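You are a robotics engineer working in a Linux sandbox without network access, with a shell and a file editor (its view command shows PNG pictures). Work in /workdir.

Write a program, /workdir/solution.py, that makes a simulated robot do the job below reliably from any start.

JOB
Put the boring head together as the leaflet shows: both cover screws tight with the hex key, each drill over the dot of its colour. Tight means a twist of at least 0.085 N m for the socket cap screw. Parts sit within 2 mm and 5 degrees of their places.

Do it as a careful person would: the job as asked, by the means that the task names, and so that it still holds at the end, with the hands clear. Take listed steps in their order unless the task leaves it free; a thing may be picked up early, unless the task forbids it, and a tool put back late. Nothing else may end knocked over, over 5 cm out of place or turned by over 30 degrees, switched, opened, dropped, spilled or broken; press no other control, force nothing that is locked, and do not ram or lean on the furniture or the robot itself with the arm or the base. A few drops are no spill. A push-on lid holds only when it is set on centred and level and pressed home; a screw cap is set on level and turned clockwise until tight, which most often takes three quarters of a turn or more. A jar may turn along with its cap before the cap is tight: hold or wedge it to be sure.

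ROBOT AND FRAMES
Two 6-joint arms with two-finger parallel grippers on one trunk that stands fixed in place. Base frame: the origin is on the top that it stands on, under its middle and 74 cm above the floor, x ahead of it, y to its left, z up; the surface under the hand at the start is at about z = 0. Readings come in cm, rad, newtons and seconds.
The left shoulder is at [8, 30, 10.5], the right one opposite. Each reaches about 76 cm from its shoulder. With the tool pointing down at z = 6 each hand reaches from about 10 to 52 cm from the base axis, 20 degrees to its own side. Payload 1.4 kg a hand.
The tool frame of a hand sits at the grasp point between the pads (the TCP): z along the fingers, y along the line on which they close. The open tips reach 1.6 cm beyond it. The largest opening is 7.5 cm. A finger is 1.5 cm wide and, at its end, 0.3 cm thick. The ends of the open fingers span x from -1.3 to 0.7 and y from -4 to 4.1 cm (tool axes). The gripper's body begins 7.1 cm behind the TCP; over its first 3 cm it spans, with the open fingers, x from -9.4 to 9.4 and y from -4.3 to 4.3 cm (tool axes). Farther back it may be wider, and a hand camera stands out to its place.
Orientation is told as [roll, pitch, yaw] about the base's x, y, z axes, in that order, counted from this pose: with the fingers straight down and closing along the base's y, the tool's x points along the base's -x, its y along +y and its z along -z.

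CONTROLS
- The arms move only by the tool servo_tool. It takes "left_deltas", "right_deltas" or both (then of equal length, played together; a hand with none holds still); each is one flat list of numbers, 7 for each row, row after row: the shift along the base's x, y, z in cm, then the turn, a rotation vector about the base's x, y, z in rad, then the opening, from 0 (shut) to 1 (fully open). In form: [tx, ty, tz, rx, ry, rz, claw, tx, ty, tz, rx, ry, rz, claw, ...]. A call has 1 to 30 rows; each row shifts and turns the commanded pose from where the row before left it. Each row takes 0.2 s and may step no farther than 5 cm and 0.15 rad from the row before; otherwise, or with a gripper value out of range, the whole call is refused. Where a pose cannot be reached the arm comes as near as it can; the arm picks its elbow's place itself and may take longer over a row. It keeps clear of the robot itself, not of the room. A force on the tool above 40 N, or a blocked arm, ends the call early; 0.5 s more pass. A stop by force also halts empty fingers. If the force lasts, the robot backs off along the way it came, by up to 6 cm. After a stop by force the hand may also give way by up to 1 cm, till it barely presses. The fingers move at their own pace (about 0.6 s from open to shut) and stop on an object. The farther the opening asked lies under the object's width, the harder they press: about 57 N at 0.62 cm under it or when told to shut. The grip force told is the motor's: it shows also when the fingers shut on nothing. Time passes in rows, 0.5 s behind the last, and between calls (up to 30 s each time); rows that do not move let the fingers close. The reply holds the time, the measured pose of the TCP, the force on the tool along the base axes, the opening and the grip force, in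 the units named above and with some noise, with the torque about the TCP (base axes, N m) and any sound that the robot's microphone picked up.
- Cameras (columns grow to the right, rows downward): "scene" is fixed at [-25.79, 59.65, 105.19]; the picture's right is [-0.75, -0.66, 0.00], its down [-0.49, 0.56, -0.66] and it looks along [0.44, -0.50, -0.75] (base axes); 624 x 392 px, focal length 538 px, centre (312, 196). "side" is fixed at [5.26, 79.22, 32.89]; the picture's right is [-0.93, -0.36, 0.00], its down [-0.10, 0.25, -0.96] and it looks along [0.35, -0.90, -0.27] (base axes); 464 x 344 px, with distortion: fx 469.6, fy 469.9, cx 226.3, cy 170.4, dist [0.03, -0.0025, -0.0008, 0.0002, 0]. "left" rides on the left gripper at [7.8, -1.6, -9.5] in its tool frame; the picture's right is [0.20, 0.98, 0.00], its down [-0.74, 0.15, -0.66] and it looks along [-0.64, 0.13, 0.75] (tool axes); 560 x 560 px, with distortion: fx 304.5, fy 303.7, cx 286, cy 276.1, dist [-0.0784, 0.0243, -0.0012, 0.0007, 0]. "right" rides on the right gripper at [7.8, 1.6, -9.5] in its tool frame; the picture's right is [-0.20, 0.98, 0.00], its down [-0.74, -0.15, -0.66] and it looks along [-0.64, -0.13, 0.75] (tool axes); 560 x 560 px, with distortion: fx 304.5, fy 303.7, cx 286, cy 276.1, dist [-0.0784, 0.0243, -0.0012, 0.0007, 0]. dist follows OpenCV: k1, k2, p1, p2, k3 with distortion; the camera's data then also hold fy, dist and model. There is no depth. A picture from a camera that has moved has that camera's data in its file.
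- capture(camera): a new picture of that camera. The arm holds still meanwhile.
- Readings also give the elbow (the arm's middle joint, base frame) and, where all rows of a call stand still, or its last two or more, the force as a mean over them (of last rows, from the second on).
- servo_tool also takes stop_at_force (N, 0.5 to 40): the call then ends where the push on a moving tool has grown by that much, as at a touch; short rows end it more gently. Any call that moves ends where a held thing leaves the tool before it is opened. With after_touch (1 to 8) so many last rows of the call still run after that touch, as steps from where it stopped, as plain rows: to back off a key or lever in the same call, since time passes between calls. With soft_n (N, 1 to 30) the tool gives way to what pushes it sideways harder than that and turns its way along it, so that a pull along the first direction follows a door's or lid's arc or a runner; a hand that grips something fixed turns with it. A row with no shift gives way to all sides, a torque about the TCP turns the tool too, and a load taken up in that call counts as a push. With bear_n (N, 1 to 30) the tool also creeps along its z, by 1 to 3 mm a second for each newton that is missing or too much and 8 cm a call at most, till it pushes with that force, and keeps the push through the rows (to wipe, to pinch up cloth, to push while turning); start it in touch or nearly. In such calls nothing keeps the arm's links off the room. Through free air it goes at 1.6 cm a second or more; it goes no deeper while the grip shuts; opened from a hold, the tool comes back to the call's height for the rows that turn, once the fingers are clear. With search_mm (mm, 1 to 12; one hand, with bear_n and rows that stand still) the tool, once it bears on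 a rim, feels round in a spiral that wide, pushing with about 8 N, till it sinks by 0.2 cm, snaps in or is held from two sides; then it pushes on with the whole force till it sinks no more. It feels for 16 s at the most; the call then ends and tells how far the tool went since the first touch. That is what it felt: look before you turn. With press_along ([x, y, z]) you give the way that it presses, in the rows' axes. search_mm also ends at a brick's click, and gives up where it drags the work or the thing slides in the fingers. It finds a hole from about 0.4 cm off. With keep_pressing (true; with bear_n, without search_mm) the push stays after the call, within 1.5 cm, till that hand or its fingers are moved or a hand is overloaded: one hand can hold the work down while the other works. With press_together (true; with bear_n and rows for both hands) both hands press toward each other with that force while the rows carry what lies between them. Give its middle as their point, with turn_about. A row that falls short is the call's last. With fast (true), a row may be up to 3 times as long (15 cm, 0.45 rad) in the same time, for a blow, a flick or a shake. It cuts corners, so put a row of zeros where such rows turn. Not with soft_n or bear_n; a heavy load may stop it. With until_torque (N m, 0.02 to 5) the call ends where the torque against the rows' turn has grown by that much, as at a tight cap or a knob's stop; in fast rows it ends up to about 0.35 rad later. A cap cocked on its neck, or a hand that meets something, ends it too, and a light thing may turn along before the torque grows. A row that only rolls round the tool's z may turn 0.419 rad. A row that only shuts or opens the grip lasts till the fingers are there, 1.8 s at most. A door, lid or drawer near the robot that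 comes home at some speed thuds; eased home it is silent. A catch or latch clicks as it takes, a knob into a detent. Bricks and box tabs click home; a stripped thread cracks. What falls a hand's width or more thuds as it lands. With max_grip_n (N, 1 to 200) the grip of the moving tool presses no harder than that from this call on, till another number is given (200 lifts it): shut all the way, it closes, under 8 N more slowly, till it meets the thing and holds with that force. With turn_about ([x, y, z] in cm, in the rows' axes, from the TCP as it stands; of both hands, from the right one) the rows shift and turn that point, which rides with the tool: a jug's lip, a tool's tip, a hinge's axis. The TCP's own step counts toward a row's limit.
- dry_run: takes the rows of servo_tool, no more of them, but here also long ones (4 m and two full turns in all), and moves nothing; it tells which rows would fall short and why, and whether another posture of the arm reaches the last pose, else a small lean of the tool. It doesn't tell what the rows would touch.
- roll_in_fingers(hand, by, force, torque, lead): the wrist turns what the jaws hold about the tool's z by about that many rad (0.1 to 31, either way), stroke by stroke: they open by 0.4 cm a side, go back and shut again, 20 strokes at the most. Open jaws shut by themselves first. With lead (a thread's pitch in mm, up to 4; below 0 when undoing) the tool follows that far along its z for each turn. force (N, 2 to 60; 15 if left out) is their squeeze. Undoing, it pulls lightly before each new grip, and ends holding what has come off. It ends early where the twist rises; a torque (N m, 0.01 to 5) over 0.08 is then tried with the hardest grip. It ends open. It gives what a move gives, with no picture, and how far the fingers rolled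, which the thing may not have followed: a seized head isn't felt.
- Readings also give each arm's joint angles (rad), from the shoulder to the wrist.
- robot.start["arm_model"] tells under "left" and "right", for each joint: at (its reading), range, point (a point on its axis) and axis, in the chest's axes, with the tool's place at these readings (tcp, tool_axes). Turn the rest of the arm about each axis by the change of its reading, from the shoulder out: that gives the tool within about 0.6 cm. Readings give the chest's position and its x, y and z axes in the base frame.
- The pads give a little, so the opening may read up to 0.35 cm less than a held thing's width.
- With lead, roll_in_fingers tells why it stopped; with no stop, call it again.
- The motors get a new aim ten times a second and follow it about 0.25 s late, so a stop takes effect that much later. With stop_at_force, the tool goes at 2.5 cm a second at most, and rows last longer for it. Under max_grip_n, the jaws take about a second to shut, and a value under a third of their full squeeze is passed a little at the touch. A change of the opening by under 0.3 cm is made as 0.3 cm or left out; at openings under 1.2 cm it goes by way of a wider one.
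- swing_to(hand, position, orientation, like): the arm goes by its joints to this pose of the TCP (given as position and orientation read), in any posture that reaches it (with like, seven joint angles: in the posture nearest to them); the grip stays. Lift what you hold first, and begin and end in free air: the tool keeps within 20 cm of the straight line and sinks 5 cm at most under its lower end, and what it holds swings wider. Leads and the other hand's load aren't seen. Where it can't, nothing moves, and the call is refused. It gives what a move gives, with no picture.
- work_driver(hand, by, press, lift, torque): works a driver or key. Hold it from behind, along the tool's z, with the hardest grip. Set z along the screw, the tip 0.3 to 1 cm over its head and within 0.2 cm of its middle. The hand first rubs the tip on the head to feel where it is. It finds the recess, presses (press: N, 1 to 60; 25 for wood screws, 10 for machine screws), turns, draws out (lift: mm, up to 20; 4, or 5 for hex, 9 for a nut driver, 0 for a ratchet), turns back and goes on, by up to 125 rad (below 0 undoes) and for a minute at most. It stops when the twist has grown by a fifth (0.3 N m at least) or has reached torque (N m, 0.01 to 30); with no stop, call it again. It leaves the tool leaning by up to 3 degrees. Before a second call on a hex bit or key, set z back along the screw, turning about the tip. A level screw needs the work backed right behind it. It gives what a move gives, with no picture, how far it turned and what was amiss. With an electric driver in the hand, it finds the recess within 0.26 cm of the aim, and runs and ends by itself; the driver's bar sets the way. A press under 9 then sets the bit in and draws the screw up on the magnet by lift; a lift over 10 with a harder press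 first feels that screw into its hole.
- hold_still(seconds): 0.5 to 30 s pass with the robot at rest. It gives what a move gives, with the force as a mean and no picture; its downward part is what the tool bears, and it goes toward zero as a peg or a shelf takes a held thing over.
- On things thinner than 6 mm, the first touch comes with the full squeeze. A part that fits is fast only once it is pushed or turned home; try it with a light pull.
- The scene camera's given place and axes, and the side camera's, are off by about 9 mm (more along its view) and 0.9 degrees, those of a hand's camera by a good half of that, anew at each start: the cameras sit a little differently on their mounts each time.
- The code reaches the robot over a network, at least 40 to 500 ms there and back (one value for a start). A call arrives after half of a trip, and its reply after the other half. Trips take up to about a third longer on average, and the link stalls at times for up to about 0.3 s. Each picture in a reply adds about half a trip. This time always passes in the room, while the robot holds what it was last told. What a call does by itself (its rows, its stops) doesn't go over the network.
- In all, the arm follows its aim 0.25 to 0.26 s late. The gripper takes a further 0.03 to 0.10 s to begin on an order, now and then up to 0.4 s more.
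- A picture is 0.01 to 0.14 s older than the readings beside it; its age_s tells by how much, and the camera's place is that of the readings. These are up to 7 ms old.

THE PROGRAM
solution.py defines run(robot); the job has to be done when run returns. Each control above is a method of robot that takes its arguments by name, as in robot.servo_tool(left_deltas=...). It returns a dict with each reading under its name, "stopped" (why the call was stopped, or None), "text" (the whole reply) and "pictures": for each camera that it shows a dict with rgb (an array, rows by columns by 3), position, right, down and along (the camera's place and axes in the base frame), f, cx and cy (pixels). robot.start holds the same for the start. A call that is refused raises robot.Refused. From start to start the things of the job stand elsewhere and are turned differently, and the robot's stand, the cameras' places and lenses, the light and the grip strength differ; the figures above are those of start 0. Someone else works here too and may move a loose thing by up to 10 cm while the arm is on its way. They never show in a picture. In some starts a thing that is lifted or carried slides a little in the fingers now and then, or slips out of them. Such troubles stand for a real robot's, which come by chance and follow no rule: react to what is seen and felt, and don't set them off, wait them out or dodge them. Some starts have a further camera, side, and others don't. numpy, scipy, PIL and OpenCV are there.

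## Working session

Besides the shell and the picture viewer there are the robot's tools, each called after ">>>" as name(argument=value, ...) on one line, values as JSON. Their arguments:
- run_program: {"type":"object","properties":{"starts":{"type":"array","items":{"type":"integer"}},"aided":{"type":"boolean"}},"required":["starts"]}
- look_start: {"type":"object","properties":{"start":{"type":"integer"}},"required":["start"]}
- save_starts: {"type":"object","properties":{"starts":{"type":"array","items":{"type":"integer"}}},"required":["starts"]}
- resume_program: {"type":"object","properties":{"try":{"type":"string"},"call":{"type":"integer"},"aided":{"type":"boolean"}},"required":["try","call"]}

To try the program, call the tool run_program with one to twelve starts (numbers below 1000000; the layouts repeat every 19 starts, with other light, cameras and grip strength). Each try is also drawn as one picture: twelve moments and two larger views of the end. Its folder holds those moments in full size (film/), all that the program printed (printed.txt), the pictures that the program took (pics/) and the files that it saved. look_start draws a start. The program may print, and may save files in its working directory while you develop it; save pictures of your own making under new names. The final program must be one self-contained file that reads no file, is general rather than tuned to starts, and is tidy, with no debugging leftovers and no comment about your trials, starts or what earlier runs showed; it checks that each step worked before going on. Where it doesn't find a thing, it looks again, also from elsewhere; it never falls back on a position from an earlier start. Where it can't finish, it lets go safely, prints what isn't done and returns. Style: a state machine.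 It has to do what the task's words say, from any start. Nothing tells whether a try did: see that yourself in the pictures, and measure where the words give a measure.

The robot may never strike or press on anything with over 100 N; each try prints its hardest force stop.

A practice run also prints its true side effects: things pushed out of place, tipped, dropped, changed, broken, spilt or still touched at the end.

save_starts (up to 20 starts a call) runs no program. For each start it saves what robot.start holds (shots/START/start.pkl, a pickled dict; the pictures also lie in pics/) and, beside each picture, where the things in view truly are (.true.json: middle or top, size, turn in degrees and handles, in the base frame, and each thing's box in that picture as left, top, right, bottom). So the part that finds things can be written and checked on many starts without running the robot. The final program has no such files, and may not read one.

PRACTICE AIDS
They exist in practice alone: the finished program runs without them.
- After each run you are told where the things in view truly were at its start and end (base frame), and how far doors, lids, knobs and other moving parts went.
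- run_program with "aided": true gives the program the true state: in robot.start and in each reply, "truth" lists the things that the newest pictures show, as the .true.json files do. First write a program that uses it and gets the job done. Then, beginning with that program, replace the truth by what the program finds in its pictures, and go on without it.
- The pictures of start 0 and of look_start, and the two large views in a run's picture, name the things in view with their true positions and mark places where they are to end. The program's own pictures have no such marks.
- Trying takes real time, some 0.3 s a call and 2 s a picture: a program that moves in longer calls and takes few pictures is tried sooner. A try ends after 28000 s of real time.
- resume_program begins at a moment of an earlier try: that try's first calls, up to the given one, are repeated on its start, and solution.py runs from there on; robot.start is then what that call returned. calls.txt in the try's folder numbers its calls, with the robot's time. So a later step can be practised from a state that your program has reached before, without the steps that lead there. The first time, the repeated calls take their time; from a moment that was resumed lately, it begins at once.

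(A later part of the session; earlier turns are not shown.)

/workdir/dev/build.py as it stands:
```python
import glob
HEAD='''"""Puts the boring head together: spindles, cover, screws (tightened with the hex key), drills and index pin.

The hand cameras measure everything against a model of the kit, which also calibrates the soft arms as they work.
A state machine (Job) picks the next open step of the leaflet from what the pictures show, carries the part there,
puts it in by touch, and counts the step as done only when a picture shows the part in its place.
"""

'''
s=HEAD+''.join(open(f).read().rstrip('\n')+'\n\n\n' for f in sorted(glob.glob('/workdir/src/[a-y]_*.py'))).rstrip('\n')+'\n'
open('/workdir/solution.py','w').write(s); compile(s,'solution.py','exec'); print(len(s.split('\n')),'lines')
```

```bash
cd /workdir; cat src/h_carrying.py src/e_hand.py
```

```text
# ---------------------------------------------------------------------------
# Taking a part up and setting it down
# ---------------------------------------------------------------------------

# Where a part is tried around a hole, one after another: along and across the camera's view, which shows the latter better
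TRIALS = [(0.0, 0.0)] * 3 + [(1.3 * r * math.cos(2.4 * k), 0.9 * r * math.sin(2.4 * k)) for k, r in enumerate(np.linspace(0.06, 0.2, 12))]
STRETCH = 0.8       # how far a part is sent below where it is: that makes the push when it is stopped
ARM_GIVE = 0.15     # how much too low it then reads
KEY_HOVER = 2.2     # over the mouth of a hole, which clears the head of a screw in it


def trial_offset(hand, number):
    view = (hand.pose @ hand.calibration.mount)[:3, 2]
    return apply(rz(math.atan2(view[1], view[0])), (*TRIALS[number % len(TRIALS)], 0))[:2]


def find_held(bench, hand, picture):
    """Refits the held part to a picture. Tells whether it is still between the fingers."""
    kind, tool = hand.held.kind, picture.pose @ inv(hand.calibration.mount)
    guess, others = tool @ hand.held.pose, bench.fixtures + bench.solids()
    pivot, downward = apply(guess, UP * hand.grip.height), np.r_[UP - tool[:3, 1] * tool[2, 1], 0, 0, 0]
    firm = fit_edges(kind.shape, guess, spreads(0.025, 0.008, tool), pivot, picture, others, (2, 1))
    slid = fit_edges(kind.shape, guess, np.c_[spreads((0.07, 0.04, 0.07), (0.012, 0.15, 0.012), tool), 0.4 * downward], pivot,
                     picture, others, (12, 6, 3, 1.5, 1))
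    fit = firm if firm.support > slid.support - max(0.12, 5 / (slid.count + 10)) and firm.strain < 5 else slid
    if fit.support > 0.45:
        hand.held.pose = inv(tool) @ fit.pose
    return fit.support > 0.45


def look_at_held(bench, hand):
    picture = bench.look(hand)
    if not find_held(bench, hand, picture):
        raise Trouble(f"the {hand.held.kind.name} is not as it should be in the {hand.name} hand")
    return picture


def sink(hand, goal, deepest):
    """Lowers the held part stretch by stretch, to some depth under a pose at most. Tells how far over that pose it was stopped."""
    def height():
        return (hand.pose @ hand.held.pose)[2, 3] - goal[2, 3]

    while True:
        before = height()
        hand.move_to(shift(z=max(before - STRETCH, -deepest)) @ goal @ inv(hand.held.pose), step=0.4, touching=True)
        if height() > before - 0.35:
            return height() + ARM_GIVE


def range_by_touch(bench, hand, height, most):
    """A picture shows the ray on which the held part's foot is; that it bears on a top of known height tells where on that ray."""
    picture = bench.look(hand, is_touching=True)
    if picture.trusted and find_held(bench, hand, picture):
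        tool = picture.pose @ inv(hand.calibration.mount)
        pose = tool @ hand.held.pose
        error = (pose[:3, 3] - picture.eye) * (height - pose[2, 3]) / (pose[2, 3] - picture.eye[2])
        if norm(error) < most:
            fit = fit_edges(hand.held.kind.shape, shift_by(error) @ pose, spreads(0.002, 0.06 * norm(error) + 0.001, tool), pose[:3, 3] + error,
                            picture, bench.fixtures + bench.solids(), (6, 3, 1.5, 1))
            hand.held.pose = inv(tool) @ fit.pose


def range_key(bench, hand, mouth, aside):
    """The key is long, and may be far from where it seems: it is set down on the top beside a hole, and left hovering there."""
    across = unit(np.cross(UP, (hand.pose @ hand.calibration.mount)[:3, 2]))
    beside = shift_by(math.copysign(aside, -across @ mouth[:3, 3]) * across) @ mouth
    hand.settle(shift(z=KEY_HOVER) @ beside @ inv(hand.held.pose), 0.15, tries=2)
    height = sink(hand, beside, 2.4)
    hand.move_to(shift(z=height - ARM_GIVE - 0.2) @ beside @ inv(hand.held.pose), touching=True)
    range_by_touch(bench, hand, mouth[2, 3], 2.0)
    hand.move_to(shift(z=KEY_HOVER) @ beside @ inv(hand.held.pose))


def take_up(bench, part, carry):
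    hand, grip, kind = carry.hand, carry.grip, part.kind

    def tool(height):
        return shift(z=height) @ kind.aligned(part.pose, carry.take) @ inv(carry.hold)

    def check():
        before = part.middle
        bench.take_stock(bench.look(hand))
        if part not in bench.parts or part.seat or norm(part.middle - before) > 1.0:
            raise Trouble(f"the {kind.name} is not as it was")
        if np.isinf(Grasp(hand, grip, carry.hold[None]).costs(bench.room([part]), kind, kind.aligned(part.pose, carry.take)[None], -0.12)):
            raise Trouble(f"there is no room for the fingers at the {kind.name}")

    hand.open_to(grip.opening)
    bench.travel(hand, hand.joints_for(tool(kind.lift)))
    check()
    hand.settle(tool(kind.lift), 0.25, tries=2)
    hand.move_to(tool(0.3))
    check()
    hand.settle(tool(0), 0.1, tries=3)
    if norm(difference(hand.pose, tool(0))[:3]) > 0.35:
        raise Trouble(f"the fingers don't get down to the {kind.name}")
    hold = inv(hand.pose) @ kind.aligned(part.pose, carry.take)
    hand.open_to(0)
    bench.parts.remove(part)
    if not -0.4 < hand.width - grip.width < 0.25:
        trouble = Trouble(f"the fingers closed to {hand.width:.2f} cm on the {kind.name}")
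        if hand.width < 0.15:
            bench.empty_grasps.append(part.middle)
        hand.open_to(grip.opening)
        bench.suspect(part.middle)
        raise trouble
    pinched = apply(hold, UP * grip.height)     # the fingers centre the part and turn it square to their faces
    hold = twisted(hold, np.r_[0, -pinched[1], 0, rotvec(turn_onto(hold[:3, :3] @ carry.hold[1, :3], np.eye(3)[1]))], pinched)
    hand.held, hand.grip = Part(kind, hold), grip
    bench.handled.add(kind)
    hand.rise(kind.lift)
    look_at_held(bench, hand)


def bring_over(bench, hand, place):
    """Brings the held part to just over a place, or over the mouth of its hole."""
    def tool(height):
        return shift(z=height) @ place.pose @ inv(hand.held.pose)

    kind = hand.held.kind
    bench.travel(hand, hand.joints_for(tool(max(kind.lift, place.depth + 0.8))))
    look_at_held(bench, hand)
    if np.isinf(Grasp(hand, hand.grip, hand.held.pose[None], is_made=True).costs(bench.room(), kind, place.pose[None], -0.12)):
        raise Trouble(f"the {kind.name} has slid in the fingers")
    hand.settle(tool(max(kind.lift, place.depth + 0.8)), 0.25, tries=2)
    hand.move_to(tool(place.depth + (KEY_HOVER if kind is KEY else 0.4)))
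    look_at_held(bench, hand)


class Insertion:
    """Puts the held part into a hole by touch. Positions count from the part's place."""

    def __init__(self, bench, hand, place):
        self.bench, self.hand, self.place = bench, hand, place
        self.spot = np.zeros(2)
        self.home = max(place.depth / 4, 0.45)      # a part that is stopped below this height is home

    def tool(self, height):
        return shift(*self.spot, height) @ self.place.pose @ inv(self.hand.held.pose)

    @property
    def position(self):
        return (self.hand.pose @ self.hand.held.pose)[:3, 3] - self.place.pose[:3, 3]

    def dip(self):
        return sink(self.hand, shift(*self.spot) @ self.place.pose, STRETCH)

    def run(self):
        """Dips the part at the hole's mouth, here and there, till it sinks in and goes home."""
        hand, depth, mouth = self.hand, self.place.depth, shift(z=self.place.depth) @ self.place.pose
        for number in range(len(TRIALS)):
            if hand.held.kind is KEY and number % 5 == 0:
                hand.move_to(self.tool(depth + KEY_HOVER))
                range_key(self.bench, hand, mouth, 0.9)
            self.spot = trial_offset(hand, number)
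            hand.move_to(self.tool(depth + 0.3))
            if number % 4 == 2:
                look_at_held(self.bench, hand)
            hand.settle(self.tool(depth + 0.3), 0.1, tries=1)
            height = self.dip()
            for wiggle in range(5):
                if self.home <= height < depth - 0.5:
                    hand.move_to(self.tool(height), touching=True)
                    self.spot = self.position[:2] + 0.1 * np.array([math.cos(2.5 * wiggle), math.sin(2.5 * wiggle)])
                    height = self.dip()
            hand.move_to(self.tool(self.position[2] - 0.2), touching=True)
            if height < self.home:
                return
            if number % 4 == 0 and height >= depth - 0.5:
                range_by_touch(self.bench, hand, mouth[2, 3], 0.45)
        hand.move_to(self.tool(depth + 0.5))
        raise Trouble(f"the {hand.held.kind.name} does not go in")


def set_down(hand, place):
    hand.move_to(shift(z=-0.2) @ place.pose @ inv(hand.held.pose), step=0.3, touching=True)


def let_go(bench, hand):
    """Opens the fingers, withdraws and looks at the part that was left."""
    part = Part(hand.held.kind, hand.pose @ hand.held.pose)
    hand.held = None
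    hand.open_to(hand.grip.opening)
    bench.parts.append(part)
    hand.rise(part.kind.lift)
    bench.take_stock(bench.look(hand))


def nudge(bench, part, push):
    """Pushes a part along stretch by stretch, and no farther than it goes easily."""
    hand, over = push.hand, shift(z=3.2) @ push.start
    hand.open_to(0)
    bench.travel(hand, hand.joints_for(over))
    bench.look(hand)
    hand.settle(over, 0.25, tries=2)
    hand.move_to(shift(z=0.3) @ push.start)
    hand.settle(push.start, 0.1, tries=2)
    along, gone = unit(push.way), 0.0
    while gone < norm(push.way) - 0.3:
        hand.move_to(shift_by((gone + STRETCH) * along) @ push.start, step=0.4, touching=True)
        before, gone = gone, (hand.pose - push.start)[:3, 3] @ along
        if gone < before + 0.15:
            break
    hand.move_to(shift_by((gone - 0.4) * along) @ push.start)
    hand.rise(5)
    hand.open_to(FULL_OPENING)
    bench.parts.remove(part)
    bench.suspect(part.middle + push.way)
    bench.take_stock(bench.look(hand))


def lay_down(bench, hand):
    """Lowers a part, however it sits in the fingers, till it meets a free spot of the mat, and lets go of it there."""
    kind = hand.held.kind
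    spot, _ = next(bench.free_spots(hand.held, [bench.midway + (14 if hand.name == "left" else -14)]))
    over = shift(*spot[:2], MAT_TOP + kind.length + 4) @ rz(math.pi / 2 * (kind is COVER)) @ DOWN
    options = hand.calibration.joints(over @ rz(np.array([0, math.pi])))
    bench.travel(hand, options[joint_margin(options).argmax()])
    over = hand.pose
    for depth in np.arange(0.5, over[2, 3] - MAT_TOP - 1.8, 0.5):
        if hand.slide(shift(z=-depth) @ over, touching=True) or hand.pose[2, 3] > over[2, 3] - depth + 0.3:
            break
    hand.held = None
    hand.open_to(FULL_OPENING if kind is COVER else hand.grip.opening + 1.5)
    hand.rise(kind.lift)
    bench.suspect(over[:3, 3])
    bench.take_stock(bench.look(hand))


# ---------------------------------------------------------------------------
# A hand: its readings, its moves and its camera
# ---------------------------------------------------------------------------

ROWS_PER_CALL = 30


class Trouble(Exception):
    """A step did not go as it should."""


class Hand:
    def __init__(self, robot, name, kit_in_base):
        self.robot, self.name = robot, name
        self.joints, self.ways = None, np.zeros(6)
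        self.note(robot.start)
        self.aim = self.joints      # where the arm comes to rest on average, for what it has been told so far
        self.claw = min(self.width / FULL_OPENING, 1.0)
        self.held, self.grip = None, None       # the part between the fingers, with its pose in the tool frame, and how they hold it
        picture = Picture(robot.start["pictures"][name])
        self.tint, self.mount_freedom, self.mount_fits = picture.tint, spreads(0.4, 0.007), 0
        picture.pose = inv(self.reading) @ picture.pose
        self.calibration = Calibration(inv(kit_in_base) @ SHOULDERS[name], picture.pose)
        self.find_fingers(picture)

    def note(self, reply):
        self.reply = reply
        roll, pitch, yaw = reply[self.name + "_orientation"]
        self.reading = shift_by(reply[self.name + "_position"]) @ rz(yaw) @ ry(pitch) @ rx(roll) @ DOWN
        joints = inverse(inv(SHOULDERS[self.name]) @ self.reading)
        if self.joints is not None:
            self.ways = np.clip(self.ways + (joints - self.joints) / 0.004, -1, 1)
        self.joints = joints
        self.width = reply[self.name + "_gripper_width"]

    @property
    def pose(self):
        return self.calibration.tool(self.joints, self.ways)

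    @property
    def is_calibrated(self):
        return len(self.calibration.sights) >= 3

    @property
    def has_lost_hold(self):
        return self.held is not None and self.width < self.grip.width / 2

    def send(self, steps, **options):
        rows = np.c_[steps, np.full(len(steps), self.claw)]
        self.note(self.robot.servo_tool(**{self.name + "_deltas": rows.ravel().tolist()}, **options))
        if self.reply["stopped"]:
            self.aim = self.joints
        if self.has_lost_hold:
            raise Trouble(f"the {self.held.kind.name} slipped out of the {self.name} hand")
        return self.reply["stopped"]

    def drive(self, path, step=3.5, turn=0.12, touching=False, **options):
        """Moves through a dense path of joint angles. Tells why it stopped, if it did.

        Each move ends a little off by chance, so a short one only counts in part toward where the arm is aimed.
        """
        path = np.vstack([self.aim, path])
        poses = forward(path)
        steps = difference(poses[1:], poses[:-1])
        progress = np.r_[0, np.cumsum(np.maximum(norm(steps[:, :3]) / step, norm(steps[:, 3:]) / turn) + 1e-9)]
        marks = np.linspace(0, progress[-1], math.ceil(progress[-1]) + 1)
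        poses = forward(np.array([np.interp(marks, progress, column) for column in path.T]).T)
        steps = difference(poses[1:], poses[:-1])
        for first in range(0, len(steps), ROWS_PER_CALL):
            if self.send(steps[first:first + ROWS_PER_CALL], **options):
                return self.reply["stopped"]
        trust = 0 if touching else np.interp(abs(path[-1] - path[0]).max(), (0.02, 0.5), (0.35, 1))
        self.aim = path[-1] + trust * (self.joints - path[-1])
        return None

    def joints_for(self, T):
        """The joint angles for a tool pose, which leans outward, about the foot of a held part, if the arm can't reach it otherwise."""
        outward = apply(rz(self.calibration.joints(T)[0]), (0, -1, 0))
        pivot = (T @ self.held.pose if self.held else T)[:3, 3]
        options = self.calibration.joints(twisted(T, np.linspace(0, 0.3, 31)[:, None] * np.r_[0, 0, 0, outward], pivot), self.ways)
        margins = np.minimum(joint_margin(options), 0.03)
        if margins.max() < -0.02:
            raise Trouble(f"the {self.name} arm is at the end of its reach")
        return options[np.argmax(margins - np.linspace(0, 0.03, 31))]

    def slide(self, target, step=2.0, **options):
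        """Moves the tool along a straight line."""
        start = self.calibration.tool(self.aim, self.ways)
        poses = twisted(start, np.linspace(0, 1, 9)[1:, None] * difference(target, start), start[:3, 3])
        return self.drive([self.joints_for(T) for T in poses], step, **options)

    def move_to(self, target, **options):
        if self.slide(target, **options):
            raise Trouble(f"the {self.name} hand was stopped")

    def settle(self, target, tolerance, tries=4):
        """Corrects the tool's pose until the TCP, or the foot of the held part, is where the target puts it."""
        target, point = self.calibration.tool(self.joints_for(target), self.ways), self.held.pose if self.held else np.eye(4)
        for _ in range(tries):
            gap = difference(target @ point, self.pose @ point)
            if norm(gap[:3] * (1, 1, 0.6)) < tolerance and norm(gap[3:]) < 0.02:
                return
            self.move_to(target)

    def rise(self, height):
        self.move_to(shift(z=height) @ self.pose)

    def open_to(self, width):
        self.claw = min(width / FULL_OPENING, 1.0)
        self.send(np.zeros((1, 6)))

    def balls(self, width=None):
        """Balls that cover the hand and what it holds, in the tool frame."""
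        balls = gripper_balls(self.width if width is None else width, self.calibration.mount)
        if self.held and width is None:
            points = apply(self.held.pose, self.held.kind.shape.outline[::3])
            balls = np.vstack([balls, np.c_[points, np.zeros(len(points))]])
        return balls

    def find_fingers(self, picture):
        """Refines the camera's place on the hand from the outline of the fingers."""
        sigmas = (16, 8, 4, 2, 1) if self.mount_fits == 0 else (2, 1)
        fit = fit_edges(FingerOutline(self.width), np.eye(4), self.mount_freedom, picture.eye, picture, sigmas=sigmas)
        if fit.support > 0.6:
            picture.pose = self.calibration.mount = inv(fit.pose) @ picture.pose
            self.mount_freedom = np.linalg.cholesky(fit.covariance + spreads(0.003, 0.0002) ** 2)
            self.mount_fits += 1

    def capture(self):
        """A new picture, with its pose in the tool frame."""
        picture = Picture(self.robot.capture(camera=self.name)["pictures"][self.name], self.tint)
        self.tint, picture.pose = picture.tint, self.calibration.mount
        if self.mount_fits < 6 and not self.held:
            self.find_fingers(picture)
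        hide_behind_gripper(picture, self.width)
        return picture
```

```bash
cd /workdir/dev; cat lg.py; cat e4.py; cat ../old/stub_head.py; wc -l ../runs/038_start*/log.txt
```

```text
import sys,glob,re
f=glob.glob(f'/workdir/runs/{sys.argv[1]}*/log.txt')[0]; lo=int(sys.argv[2]) if len(sys.argv)>2 else 0; hi=int(sys.argv[3]) if len(sys.argv)>3 else 1e9
lvl=int(sys.argv[4]) if len(sys.argv)>4 else 0; W=int(sys.argv[5]) if len(sys.argv)>5 else 170
skip=[r'touch \[|  held|turned|ranged|SEARCH$|TAKE$|RELEASE$|RECOVER$|stock  =[^+]*$|housing',r'touch \[|SEARCH$|TAKE$','xxxx'][lvl]
for l in open(f):
    n=int(l[1:l.index(' ')])
    if lo<=n<=hi and not re.search(skip,l):
        l=l.rstrip().replace(' into its place at y =','').replace(' cm in the head','').replace('put the ','').replace('; the commanded pose is now the measured one','')
        if lvl==0: l=re.sub(r'\(err[^)]*\)','',l)
        print(re.sub(' +',' ',l)[:W])
from harness import *
from plan0 import desc, truth_parts
def rd(h):
    r=h.reply; return f"F{np.array(r[h.name+'_wrist_force'])} T{np.array(r[h.name+'_torque'])} w{h.width:.2f}"
def held(h): return ph(h.pose@h.held.pose)
def org(b):
    k=SHOULDERS['left']@inv(b.hands[0].calibration.shoulder); return (32.5 if k[0,3]<35 else 37.5, 5*round(k[1,3]/5))
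def truths(b):
    t=Dev.truth
    if not t: return []
    if isinstance(t,dict): t=t.get('things',t)
    return truth_parts([x for x in t if 'centre' in x and 'yaw' in x and 'tilt' in x],org(b))
def err(b,kind,T):
    m=apply(T,kind.middle); c=[p for p in truths(b) if p.kind is kind]
    if not c: return '(no truth)'
    p=min(c,key=lambda p:norm(p.middle-m))
    return f'(err {m-p.middle} true t{math.degrees(tilt_of(p.pose)):.0f})' if norm(p.middle-m)<2 else '(FALSE?)'
def pm(p): return f"{p.kind.name}{p.middle.round(1)}t{math.degrees(tilt_of(p.pose)):.0f}"+('*' if p.seat else '')
def hook(obj,name):
    def deco(f):
        o=getattr(obj,name); setattr(obj,name,lambda *a,**k: f(o,*a,**k))
    return deco
@hook(core,'find_held')
def _(o,b,h,p):
    old=h.held.pose; ok=o(b,h,p); f,g=Dev.all[-2:]; k=shift(z=h.grip.height)
    dbg('  held',ok,f'firm s{f.support:.2f} n{f.count} slid s{g.support:.2f}',dd(h.held.pose@k,old@k),held(h),err(b,h.held.kind,h.pose@h.held.pose)); return ok
@hook(Hand,'move_to')
def _(o,h,T,**k):
    o(h,T,**k)
    if k.get('touching') and h.held: dbg('    touch',(T@h.held.pose)[:3,3],held(h),rd(h))
@hook(Driver,'turn')
def _(o,d,*a,**k):
    s=o(d,*a,**k); dbg('    turned',bool(s),held(d.hand),f'top {d.top:.2f} c{d.centre} spin {d.spin:.2f}',rd(d.hand)) if k or a[1]<d.top else 0
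    return s
@hook(Bench,'take_stock')
def _(o,b,p,*a):
    old={q:q.seat for q in b.parts}; o(b,p,*a)
    s=''.join(f' +{pm(q)}{err(b,q.kind,q.pose)}' for q in b.parts if q not in old)+''.join(f' -{pm(q)}' for q in old if q not in b.parts)
    s+=''.join(f' ={pm(q)}{err(b,q.kind,q.pose)}' for q in old if q in b.parts and old[q] is not q.seat)
    if s or not p.trusted: dbg('  stock',s if p.trusted else 'untrusted')
@hook(Job,'begin')
def _(o,j,part,chain,drives=False):
    dbg('PLAN',j.step,'|',pm(part) if not j.bench.holder else 'held '+part.kind.name,desc(chain)); return o(j,part,chain,drives)
def watch(name):
    @hook(Job,name)
    def _(o,j):
        if name=='choose': os.makedirs(Dev.out+'/s',exist_ok=True); save(j,f'{Dev.out}/s/{Dev.n}.pkl')
        elif name not in ('stroke','bring','insert'): dbg(name.upper())
        try: return o(j)
        except Trouble as t: dbg('TROUBLE',name,t); raise
for _s in State:
    if _s is not State.DONE: watch(_s.name.lower())
def quick():
    @hook(Job,'stroke')
    def _(o,j):
        j.driver.screw.tight=True; j.hand.rise(1.5); return State.CHOOSE
def go(j,state=State.CHOOSE):
    j.locate=lambda: state; j.run()
def pack(parts): return [(p.kind.name,p.pose,None if p.seat is None else p.seat.housing.seats[p.kind].index(p.seat),p.tight) for p in parts]
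@hook(Bench,'look')
def _(o,b,h,**k):
    p=o(b,h,**k)
    with open(Dev.out+'/looks.pkl','ab') as f:
        pickle.dump(dict(n=Dev.n,npic=Dev.npic,hand=h.name,pose=p.pose,trusted=p.trusted,tint=p.tint,mount=h.calibration.mount,width=h.width,org=org(b),
            held=h.held and (h.held.kind.name,h.pose@h.held.pose),parts=pack(b.parts),truth=pack(truths(b)),fixtures=b.surroundings,housing=b.housing.pose),f)
    return p
@hook(Bench,'move_housing')
def _(o,b,T):
    t=[p for p in truths(b) if p.kind is COVER and abs(p.pose[0,3])<2]
    dbg('  housing',T[:2,3],f'{math.degrees(yaw_of(T)):.2f}',t and f'cover {t[0].pose[:2,3]}'); o(b,T)
@hook(core,'range_by_touch')
def _(o,b,h,z,m):
    old=h.pose@h.held.pose; o(b,h,z,m); dbg('  ranged',dd(h.pose@h.held.pose,old),f's{Dev.last.support:.2f}',err(b,h.held.kind,h.pose@h.held.pose))
@hook(Job,'nudge')
def _(o,j):
    dbg('  push',pm(j.part),j.push.hand.name,ph(j.push.start),j.push.way,j.push.cost); return o(j)
def chaos(robot,p=0.25,kinds=KINDS,most=4):
    "lets go of held parts on their way, to practise what follows a fall"
    rnd=np.random.default_rng(int(robot.start['pictures']['scene']['rgb'].sum())); n=[0]
    @hook(Bench,'follow')
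    def _(o,b,h,path):
        if h.held and h.held.kind in kinds and len(path)>4 and n[0]<most and rnd.random()<(p if h.held.kind is not COVER else 2*p):
            n[0]+=1; h.drive(path[1:rnd.integers(3,len(path))]); dbg('CHAOS',h.held.kind.name,held(h))
            h.open_to(h.width+2); h.open_to(0); raise Trouble('chaos: still held')
        o(b,h,path)
def keytruth():
    t=Dev.truth or []
    if isinstance(t,dict): t=t.get('things',t)
    return [(x.get('centre'),x.get('yaw'),x.get('tilt'),x.get('size')) for x in t if 'key' in x.get('name','') and 'block' not in x.get('name','')]
def keydrops(robot,most=3):
    "only the key: it is taken out and let fall, again and again"
    rnd=np.random.default_rng(int(robot.start['pictures']['scene']['rgb'].sum())); n=[0]
    @hook(Job,'open_steps')
    def _(o,j): return [s for s in o(j) if s.place is j.key_home]
    @hook(Job,'inspect')
    def _(o,j):
        b=j.bench; dbg('HOME',n[0],keytruth())
        if n[0]>=most or not b.loose(KEY) or j.given_up: return State.FINISH
        key=b.loose(KEY)[0]; pl=j.planner(key); pl.grasps=[g for g in pl.grasps if g.grip is HANDLE_GRIP]
        c=pl.carry(pl.start,pl.station(Place(key.pose,2.8)))
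        if c.cost==math.inf: return State.FINISH
        j.begin(key,[c]); j.take(); h=j.hand; n[0]+=1; j.step=None
        for k in range(200):
            T=shift(rnd.uniform(-13,3),rnd.uniform(-24,b.midway+8),rnd.uniform(3,11))@rz(rnd.uniform(0,6.3))@inv(h.held.pose)
            q=h.calibration.joints(T)
            if joint_margin(q)>0.1 and clearance(b.room(),h,q[None],h.balls())[0]>1: break
        b.travel(h,q); dbg('CHAOS',held(h)); h.open_to(h.width+2); h.open_to(0); raise Trouble('chaos')
    @hook(Bench,'take_stock')
    def _(o,b,p,*a):
        o(b,p,*a)
        for k in b.loose(KEY):
            if k.seen_from<25 and keytruth(): dbg('   key',pm(k),f'hz{k.pose[2,1]:.2f}',np.array(keytruth()[0][0])-(*org(b),0),keytruth()[0][1:3])
def headdrops(robot,p,most=2):
    "lets go of held parts near the end of their way to the head"
    rnd=np.random.default_rng(int(robot.start['pictures']['scene']['rgb'].sum())); n=[0]
    @hook(Job,'bring')
    def _(o,j):
        b,h=j.bench,j.hand
        if j.carry.put.housing and n[0]<most and rnd.random()<p.get(h.held.kind,0):
            n[0]+=1
            for k in range(20):
                T=shift(rnd.uniform(-2.5,2.5),rnd.uniform(-3,3),max(h.held.kind.lift,j.carry.put.depth+0.8)+rnd.uniform(0,3))@j.carry.put.pose@inv(h.held.pose)
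                q=h.calibration.joints(T)
                if joint_margin(q)>0.05 and clearance(b.room(),h,q[None],h.balls())[0]>0.5: break
            b.travel(h,q); dbg('CHAOS',h.held.kind.name,held(h)); h.open_to(h.width+2); h.send(np.zeros((3,6))); h.open_to(0); raise Trouble('chaos: still held')
        return o(j)
import sys; sys.path.insert(0,'/workdir/dev')
from e4 import *
def run(robot):
    Dev.limit=1700; quick(); headdrops(robot,{SPINDLE:0.15,SCREW:0.4,RED_DRILL:0.25,BLACK_DRILL:0.25,PIN:0.6},4); launch(robot, lambda r: Job(r).run())
   334 ../runs/038_start83/log.txt
   506 ../runs/038_start84/log.txt
   224 ../runs/038_start85/log.txt
   252 ../runs/038_start86/log.txt
   356 ../runs/038_start88/log.txt
   385 ../runs/038_start93/log.txt
   382 ../runs/038_start95/log.txt
  2439 total
```

```bash
cd /workdir/dev; python lg.py 038_start95 0 10000 0 190 | grep -n -i -E "screw|CHAOS|TROUBLE|key" | head -60
```

```text
3:#5 p1 8s stock +red drill[ -3. -31.8 4. ]t0 +red drill[ 2. -31.8 4. ]t0 +black drill[ -3. -23. 4.]t0 +black drill[ -3. -27.4 4. ]t0 +black drill[ 2. -27.4 4. ]t0 +screw[ -9.4 -23.8 1.3]t80
4:#8 p2 13s stock +spindle[-13.8 23.8 3.5]t1 +spindle[-8.7 9. 3.5]t0 +spindle[-7. 37.3 3.5]t0(FALSE?) +spindle[10.4 23.1 3.5]t0 +spindle[ 9.2 28.7 3.5]t0 +spindle[14.7 16.3 3.1]t45 +screw[-16.
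7:#19 p5 38s stock +key[ 11.2 -27.3 5.7]t13(no truth)
14:#145 p38 235s stock +screw[ 8.6 12.1 1.3]t80(FALSE?)
18:#197 p50 316s TROUBLE take the spindle is not as it was
20:#210 p54 342s CHAOS spindle [2.05 5.60 7.75] t0.4 h172
23:#231 p58 376s CHAOS spindle [-2.28 5.13 8.29] t0.7 h110
27:#283 p71 458s stock +screw[-16.4 7.7 0.9]t40 -screw[-16.4 7.4 1.8]t40
30:#342 p83 531s stock -screw[ 8.6 12.1 1.3]t80 =cover[0. 0. 4.4]t0*
31:#342 p83 531s PLAN screw -11.2 | screw[-16.4 7.7 0.9]t39 r g1.7 lean-37 c1.1 @[0.00 -11.20 4.00] t0.0 h0
32:#364 p89 557s PLAN screw 11.2 | screw[ -9.4 -23.8 1.3]t80 r g1.7 lean-60 c3.3 @[0.00 11.20 4.00] t0.0 h0
33:#374 p92 575s CHAOS screw [-1.16 10.61 8.87] t0.3 h36
34:#396 p98 611s stock +screw[-0.3 10.1 6. ]t139
35:#399 p99 619s stock -screw[-0.3 10.1 6. ]t139
36:#411 p103 638s stock +screw[-0.7 10.1 6. ]t148
37:#411 p103 638s push screw[-0.7 10.1 6. ]t148 left [1.00 10.84 7.17] t154.2 h-90 [-5.5 0. 0. ] -4.844661555978433
39:#428 p105 663s stock +screw[-5.5 10. 1.3]t80
40:#428 p105 663s PLAN screw 11.2 | screw[-5.5 10. 1.3]t80 l g1.7 lean-105 c2.7 @[-13.94 21.60 1.16] t80.2 h0 > l g1.7 lean-60 c3.4 @[0.09 11.17 4.00] t0.0 h0
41:#448 p111 693s PLAN screw 11.2 | screw[-13.2 21.7 1.3]t81 l g1.7 lean-60 c3.7 @[0.09 11.17 4.00] t0.0 h0
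42:#460 p114 713s CHAOS screw [-1.90 12.22 9.72] t0.9 h-7
43:#484 p121 748s stock +screw[-1.5 11.9 5.9]t42
44:#484 p121 748s PLAN screw 11.2 | screw[-1.5 11.9 5.9]t42 l g1.7 lean8 c0.8 @[0.09 11.17 4.00] t0.0 h0
46:#513 p128 784s PLAN tighten the screw at y = -11.2 | key[ 10.7 -27.1 5.4]t0 r g8.2 lean-11 c0.7 @[-0.02 -11.23 4.00] t0.0 h0
49:#538 p133 823s PLAN tighten the screw at y = 11.2 | held key r g8.2 lean-11 c0.1 @[-10.00 5.50 1.20] t0.0 h0 > l g8.2 lean-11 c0.1 @[0.09 11.17 4.00] t0.0 h0
51:#562 p137 850s PLAN tighten the screw at y = 11.2 | key[-10.4 4.6 5.6]t14 l g8.2 lean-11 c0.1 @[0.01 11.20 4.00] t0.0 h0
54:#585 p142 889s PLAN red drill 8.0 | held key l g8.2 lean-11 c0.1 @[-10.00 5.50 1.20] t0.0 h0 > r g8.2 lean-11 c0.8 @[10.50 -27.00 1.10] t0.0 h0
63:#793 p188 1135s PLAN key back into its block | key[-10. 6.5 5.6]t14 r g8.2 lean-11 c1.5 @[10.50 -27.00 1.10] t0.0 h0
```

```bash
cd /workdir/dev; python lg.py 038_start93 0 10000 0 190 | grep -i -E "CHAOS|TROUBLE|key" | head -40; echo; python lg.py 038_start84 0 10000 0 190 | grep -i -E "CHAOS|TROUBLE|key" | head -40
```

```text
#16 p4 29s stock +red drill[ 2. -23. 4.]t0(FALSE?) +key[ 10.5 -27. 5.6]t0(FALSE?)
#267 p67 338s TROUBLE take the screw is not as it was
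#296 p73 377s TROUBLE take the screw is not as it was
#323 p80 416s TROUBLE take the screw is not as it was
#341 p85 440s TROUBLE take the fingers closed to 0.00 cm on the screw
#390 p99 498s PLAN tighten the screw at y = -11.2 | key[ 10.5 -27. 5.6]t0 r g8.2 lean-11 c0.8 @[0.00 -11.20 4.00] t0.0 h0
#415 p104 531s PLAN tighten the screw at y = 11.2 | held key r g8.2 lean-11 c0.1 @[-10.00 1.00 1.20] t0.0 h0 > l g8.2 lean-11 c0.1 @[0.21 11.16 4.00] t0.0 h0
#438 p108 554s PLAN tighten the screw at y = 11.2 | key[-10. 1. 5.7]t0 l g8.2 lean-11 c0.1 @[0.21 11.16 4.00] t0.0 h0
#462 p113 591s PLAN red drill 8.0 | held key l g8.2 lean-11 c0.1 @[-10.00 1.00 1.20] t0.0 h0 > r g8.2 lean-11 c0.9 @[10.50 -27.00 1.10] t0.0 h0
#561 p133 714s CHAOS red drill [-1.03 1.41 11.74] t0.5 h-35
#712 p166 880s PLAN key back into its block | key[-10.6 1.9 5.5]t16 r g8.2 lean-11 c2.4 @[10.50 -27.00 1.10] t0.0 h0
#722 p168 894s TROUBLE take the fingers don't get down to the key
#727 p169 898s stock +key[-11. 0.9 5.6]t15(no truth) -key[-10.6 2. 5.5]t16
#727 p169 898s PLAN key back into its block | key[-11. 0.9 5.6]t15 r g8.1 lean-30 c5.3 @[10.50 -27.00 1.10] t0.0 h0
#730 p170 908s stock -key[-11. 0.9 5.6]t15
#730 p170 908s TROUBLE take the key is not as it was
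#735 p172 926s stock +key[-11.4 1.3 5.5]t21(no truth)
#735 p172 926s PLAN key back into its block | key[-11.4 1.3 5.5]t21 r g8.1 lean-37 c6.0 @[10.50 -27.00 1.10] t0.0 h0

#19 p5 35s stock +key[ 10.5 -27. 5.6]t0(no truth)
#87 p19 116s CHAOS spindle [-1.59 -4.59 7.75] t0.2 h12
#126 p29 176s CHAOS spindle [-1.34 -4.28 6.84] t1.5 h73
#144 p33 210s TROUBLE bring the spindle slipped out of the right hand
#187 p44 289s TROUBLE bring the spindle slipped out of the left hand
#226 p54 354s TROUBLE bring the spindle slipped out of the left hand
#458 p101 676s CHAOS screw [0.68 -12.58 9.96] t0.6 h37
#521 p117 770s TROUBLE take the fingers closed to 0.82 cm on the screw
#533 p121 788s TROUBLE take the screw is not as it was
#545 p125 807s TROUBLE take the screw is not as it was
#560 p130 835s TROUBLE take the screw is not as it was
#572 p134 860s TROUBLE take the screw is not as it was
#610 p145 929s CHAOS screw [1.37 11.26 9.85] t1.0 h-62
#640 p153 969s TROUBLE take the fingers closed to 0.00 cm on the screw
#670 p161 1010s PLAN tighten the screw at y = -11.2 | key[ 10.5 -27. 5.5]t0 r g8.2 lean-11 c0.3 @[0.00 -11.20 4.00] t0.0 h0
#691 p166 1032s PLAN tighten the screw at y = 11.2 | held key r g8.2 lean-11 c0.1 @[-10.00 1.00 1.20] t0.0 h0 > l g8.2 lean-11 c0.1 @[0.00 11.20 4.00] t0.0 h0
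#714 p170 1053s PLAN tighten the screw at y = 11.2 | key[-10. 1. 5.7]t0 l g8.2 lean-11 c0.1 @[0.00 11.20 4.00] t0.0 h0
#739 p175 1090s PLAN red drill 8.0 | held key l g8.2 lean-10 c0.1 @[-10.00 1.00 1.20] t0.0 h0 > r g8.2 lean-11 c0.4 @[10.50 -27.00 1.10] t0.0 h0
#970 p223 1329s PLAN key back into its block | key[-10.6 1.9 5.5]t16 r g8.2 lean-11 c1.4 @[10.50 -27.00 1.10] t0.0 h0
```

```bash
cd /workdir/dev; python lg.py 038_start95 484 590 2 200 | head -90
```

```text
#484 p121 748s stock +screw[-1.5 11.9 5.9]t42(err [ 0.39 -0.38 -0.02] true t0)
#484 p121 748s PLAN screw 11.2 | screw[-1.5 11.9 5.9]t42 l g1.7 lean8 c0.8 @[0.09 11.17 4.00] t0.0 h0
#484 p121 748s TAKE
#496 p124 764s held True firm s0.66 n25 slid s0.72 [0.06 0.08 0.03] [-0.7 0.3 -0.1] [-0.81 11.39 9.14] t52.2 h146 (err [ 0.25 -0.17 0.14] true t5)
#498 p125 770s held True firm s0.63 n26 slid s0.73 [0.01 0.01 0.01] [-0.2 0.3 -0. ] [0.05 11.23 7.64] t0.6 h-104 (err [ 0.15 0.22 -0.08] true t52)
#500 p126 772s held True firm s0.64 n26 slid s0.68 [0.01 0.01 0.01] [-0.2 0.2 -0. ] [-0.04 11.31 5.37] t0.8 h-4 (err [ 0.07 0.21 -0.14] true t52)
#502 p126 774s touch [ 0.09 11.17 4.49] [0.11 11.15 4.65] t0.4 h29 F[-4.7 1.7 0.4] T[ 0.04 0.06 -0.05] w0.86
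#503 p126 775s touch [ 0.09 11.17 3.85] [0.06 11.08 4.33] t1.0 h49 F[ 3.8 1.8 12. ] T[ 0.02 0.1 -0.05] w0.86
#504 p126 776s touch [ 0.09 11.17 4.13] [0.10 11.08 4.37] t1.0 h50 F[-3.6 3.8 4.5] T[ 0.03 0.1 -0.04] w0.86
#505 p127 776s look left no kit fit s0.73 n305
#505 p127 776s held True firm s0.60 n8 slid s0.77 [-0.02 -0.01 -0.01] [-0. 0.1 -0. ] [0.11 11.09 4.38] t1.1 h51 (err [ 0.02 0.2 -0.24] true t55)
#505 p127 776s ranged [0.01 0.01 0.01] [-0.1 0.1 0. ] s0.77 (err [ 0.02 0.2 -0.24] true t55)
#508 p127 780s touch [ 0.09 11.17 4.27] [-0.03 11.15 4.49] t0.5 h16 F[ 4.6 -1.9 6. ] T[ 0.04 0.05 -0.06] w0.86
#509 p127 781s touch [ 0.09 11.17 3.69] [-0.07 11.13 4.22] t0.5 h77 F[5.3 0.2 9.4] T[ 0.04 0.13 -0.04] w0.84
#510 p127 782s touch [ 0.09 11.17 4.02] [0.04 11.03 4.35] t0.4 h93 F[-3.1 3.2 0.9] T[-0.05 0.03 -0.02] w0.84
#510 p127 782s RELEASE
#513 p128 784s stock =screw[ 0. 11.1 5. ]t0*(err [ 0.22 0.33 -0.29] true t83)
#513 p128 784s PLAN tighten the screw at y = -11.2 | key[ 10.7 -27.1 5.4]t0 r g8.2 lean-11 c0.7 @[-0.02 -11.23 4.00] t0.0 h0
#513 p128 784s TAKE
#526 p131 804s held True firm s0.82 n148 slid s0.83 [ 0.02 -0.01 0.01] [ 0.5 -0.2 -0.1] [10.62 -27.11 6.91] t0.2 h174 (no truth)
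#526 p131 804s APPROACH
#529 p132 813s held True firm s0.80 n136 slid s0.79 [0.01 0.01 0.01] [ 0.1 -0.1 0. ] [0.00 -11.41 8.10] t0.3 h-138 (no truth)
#531 p132 816s touch [ 1.15 -10.97 6.22] [1.22 -10.89 6.18] t0.3 h-146 F[ 0.6 -0.8 1. ] T[-0.06 0.01 -0.02] w1.28
#532 p132 817s touch [ 1.15 -10.97 5.38] [1.22 -10.80 5.47] t0.3 h-146 F[3. 0.4 1.6] T[-0.02 0.02 -0.01] w1.28
#533 p132 818s touch [ 1.15 -10.97 4.67] [1.16 -10.83 4.81] t0.3 h-147 F[4.7 1. 6.3] T[-0.01 0.05 -0.05] w1.28
#534 p132 819s touch [ 1.15 -10.97 4.01] [1.15 -10.85 4.63] t0.5 h-144 F[ 2.4 0.6 17.2] T[0.07 0.12 0. ] w1.28
#535 p132 820s touch [ 1.15 -10.97 4.43] [1.18 -10.82 4.70] t0.6 h-146 F[-4.3 -1.9 7. ] T[ 0. 0.07 -0.04] w1.28
#536 p133 820s look right no kit fit s0.80 n715
#536 p133 820s held True firm s0.81 n148 slid s0.81 [-0.01 -0. 0.01] [-0.1 0. -0. ] [1.17 -10.82 4.70] t0.5 h-145 (no truth)
#536 p133 820s ranged [-0. -0.04 0.06] [ 0.1 0.1 -0.1] s0.80 (no truth)
#538 p133 823s PLAN tighten the screw at y = 11.2 | held key r g8.2 lean-11 c0.1 @[-10.00 5.50 1.20] t0.0 h0 > l g8.2 lean-11 c0.1 @[0.09 11.17 4.00] t0.0 h0
#540 p134 826s held True firm s0.82 n150 slid s0.82 [-0. 0. 0.] [ 0.1 -0. 0.1] [-10.21 5.77 7.27] t0.7 h-69 (no truth)
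#543 p135 829s held True firm s0.81 n147 slid s0.81 [-0. -0. 0.] [-0. -0. 0.] [-10.01 5.48 4.11] t0.2 h71 (no truth)
#547 p135 834s touch [-9.11 5.34 3.31] [-9.10 5.26 3.27] t0.2 h114 F[1.2 2.1 2.7] T[0. 0. 0.01] w1.28
#548 p135 836s touch [-9.11 5.34 2.47] [-9.05 5.25 2.49] t0.2 h160 F[-1.3 0.1 2.2] T[-0.01 0.04 0. ] w1.28
#549 p135 837s touch [-9.11 5.34 1.69] [-9.09 5.12 2.02] t0.2 h154 F[ 1.6 2.7 11.8] T[ 0. 0.05 -0.04] w1.28
#550 p135 838s touch [-9.11 5.34 1.22] [-9.12 5.15 1.90] t0.3 h173 F[ 0.9 0.9 17.5] T[-0.03 0.09 0.05] w1.28
#551 p135 839s touch [-9.11 5.34 1.7 ] [-9.14 5.19 2.01] t0.3 h177 F[-3.1 -5.1 7.7] T[0.01 0.06 0.01] w1.28
#552 p136 839s look right no kit fit s0.78 n1217
#552 p136 839s held True firm s0.77 n146 slid s0.77 [ 0. 0. -0.] [-0. 0.1 0.1] [-9.14 5.18 2.01] t0.3 h158 (no truth)
#552 p136 839s ranged [-0. 0.02 -0.05] [-0.2 0.1 -0. ] s0.77 (no truth)
#556 p136 844s touch [-10. 5.5 1.64] [-10.00 5.48 1.79] t0.3 h-147 F[-0.2 0.3 1.7] T[-0.04 0.04 0.02] w1.28
#557 p136 845s touch [-10. 5.5 0.99] [-9.94 5.49 1.15] t0.2 h-148 F[-0.1 1.1 3. ] T[-0.04 0.08 0.02] w1.28
#558 p136 846s touch [-10. 5.5 0.4] [-9.94 5.43 1.00] t0.4 h-141 F[ 1.2 2.5 15.7] T[-0.05 0.1 0.03] w1.28
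#559 p136 847s touch [-10. 5.5 0.8] [-9.87 5.47 1.11] t0.5 h-139 F[-5.1 -4.5 3.1] T[ 0.06 -0.03 0.02] w1.28
#559 p136 847s RELEASE
#562 p137 850s housing [-0.01 -0. ] -0.13 cover [0. 0.]
#562 p137 850s PLAN tighten the screw at y = 11.2 | key[-10.4 4.6 5.6]t14 l g8.2 lean-11 c0.1 @[0.01 11.20 4.00] t0.0 h0
#562 p137 850s TAKE
#573 p140 872s held True firm s0.77 n159 slid s0.78 [ 0.01 -0. 0. ] [-0.6 -0.3 -0.4] [-9.89 5.42 6.61] t14.9 h-114 (no truth)
#573 p140 872s APPROACH
#576 p141 879s held True firm s0.77 n154 slid s0.77 [ 0.01 -0.01 -0. ] [-0.1 0.2 0. ] [0.10 11.15 7.98] t0.4 h142 (no truth)
#578 p141 882s touch [ 1.13 10.76 6.42] [1.16 10.84 6.44] t0.2 h-89 F[-3.2 2.1 -1.1] T[-0.01 0.03 0.02] w1.28
#579 p141 883s touch [ 1.13 10.76 5.64] [1.27 10.84 5.67] t0.1 h-65 F[-1. 0.8 0.7] T[0.03 0.05 0. ] w1.28
#580 p141 884s touch [ 1.13 10.76 4.87] [1.21 10.93 4.79] t0.4 h-57 F[ 5.4 -4.7 6.1] T[0.07 0.04 0.02] w1.28
#581 p141 885s touch [ 1.13 10.76 3.99] [1.17 10.94 4.64] t0.3 h161 F[ 3.3 -2.1 15.1] T[0.24 0.09 0.03] w1.28
#582 p141 886s touch [ 1.13 10.76 4.44] [1.20 10.86 4.77] t0.3 h163 F[-6.9 4.8 2.9] T[ 0.01 -0.03 0.03] w1.28
#583 p142 886s look left no kit fit s0.76 n488
#583 p142 886s held True firm s0.71 n159 slid s0.71 [ 0. -0. -0.01] [ 0. -0.1 0. ] [1.21 10.86 4.78] t0.3 h171 (no truth)
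#583 p142 886s ranged [-0. -0.02 0.04] [ 0.1 -0. -0. ] s0.71 (no truth)
#585 p142 889s PLAN red drill 8.0 | held key l g8.2 lean-11 c0.1 @[-10.00 5.50 1.20] t0.0 h0 > r g8.2 lean-11 c0.8 @[10.50 -27.00 1.10] t0.0 h0
#587 p143 895s held True firm s0.79 n149 slid s0.79 [ 0.01 0. -0. ] [-0.1 -0.1 0.1] [-9.77 5.91 6.96] t0.4 h-115 (no truth)
#590 p144 898s held True firm s0.80 n159 slid s0.80 [ 0. -0. -0.] [-0. -0. 0.] [-10.08 5.51 4.37] t0.1 h-118 (no truth)
```

```bash
cd /workdir; python dev/build.py; cp solution.py old/solution_039.py; rm -rf old/src_039; cp -r src old/src_039; awk '{ if (length($0)>150) print FILENAME": "FNR": "length($0) }' solution.py; python -m pyflakes solution.py 2>&1 | head
```

```text
2503 lines
solution.py: 685: 156
solution.py: 831: 153
solution.py: 843: 163
solution.py: 1370: 151
solution.py: 1420: 157
solution.py: 1527: 154
python3.13: No module named pyflakes
```

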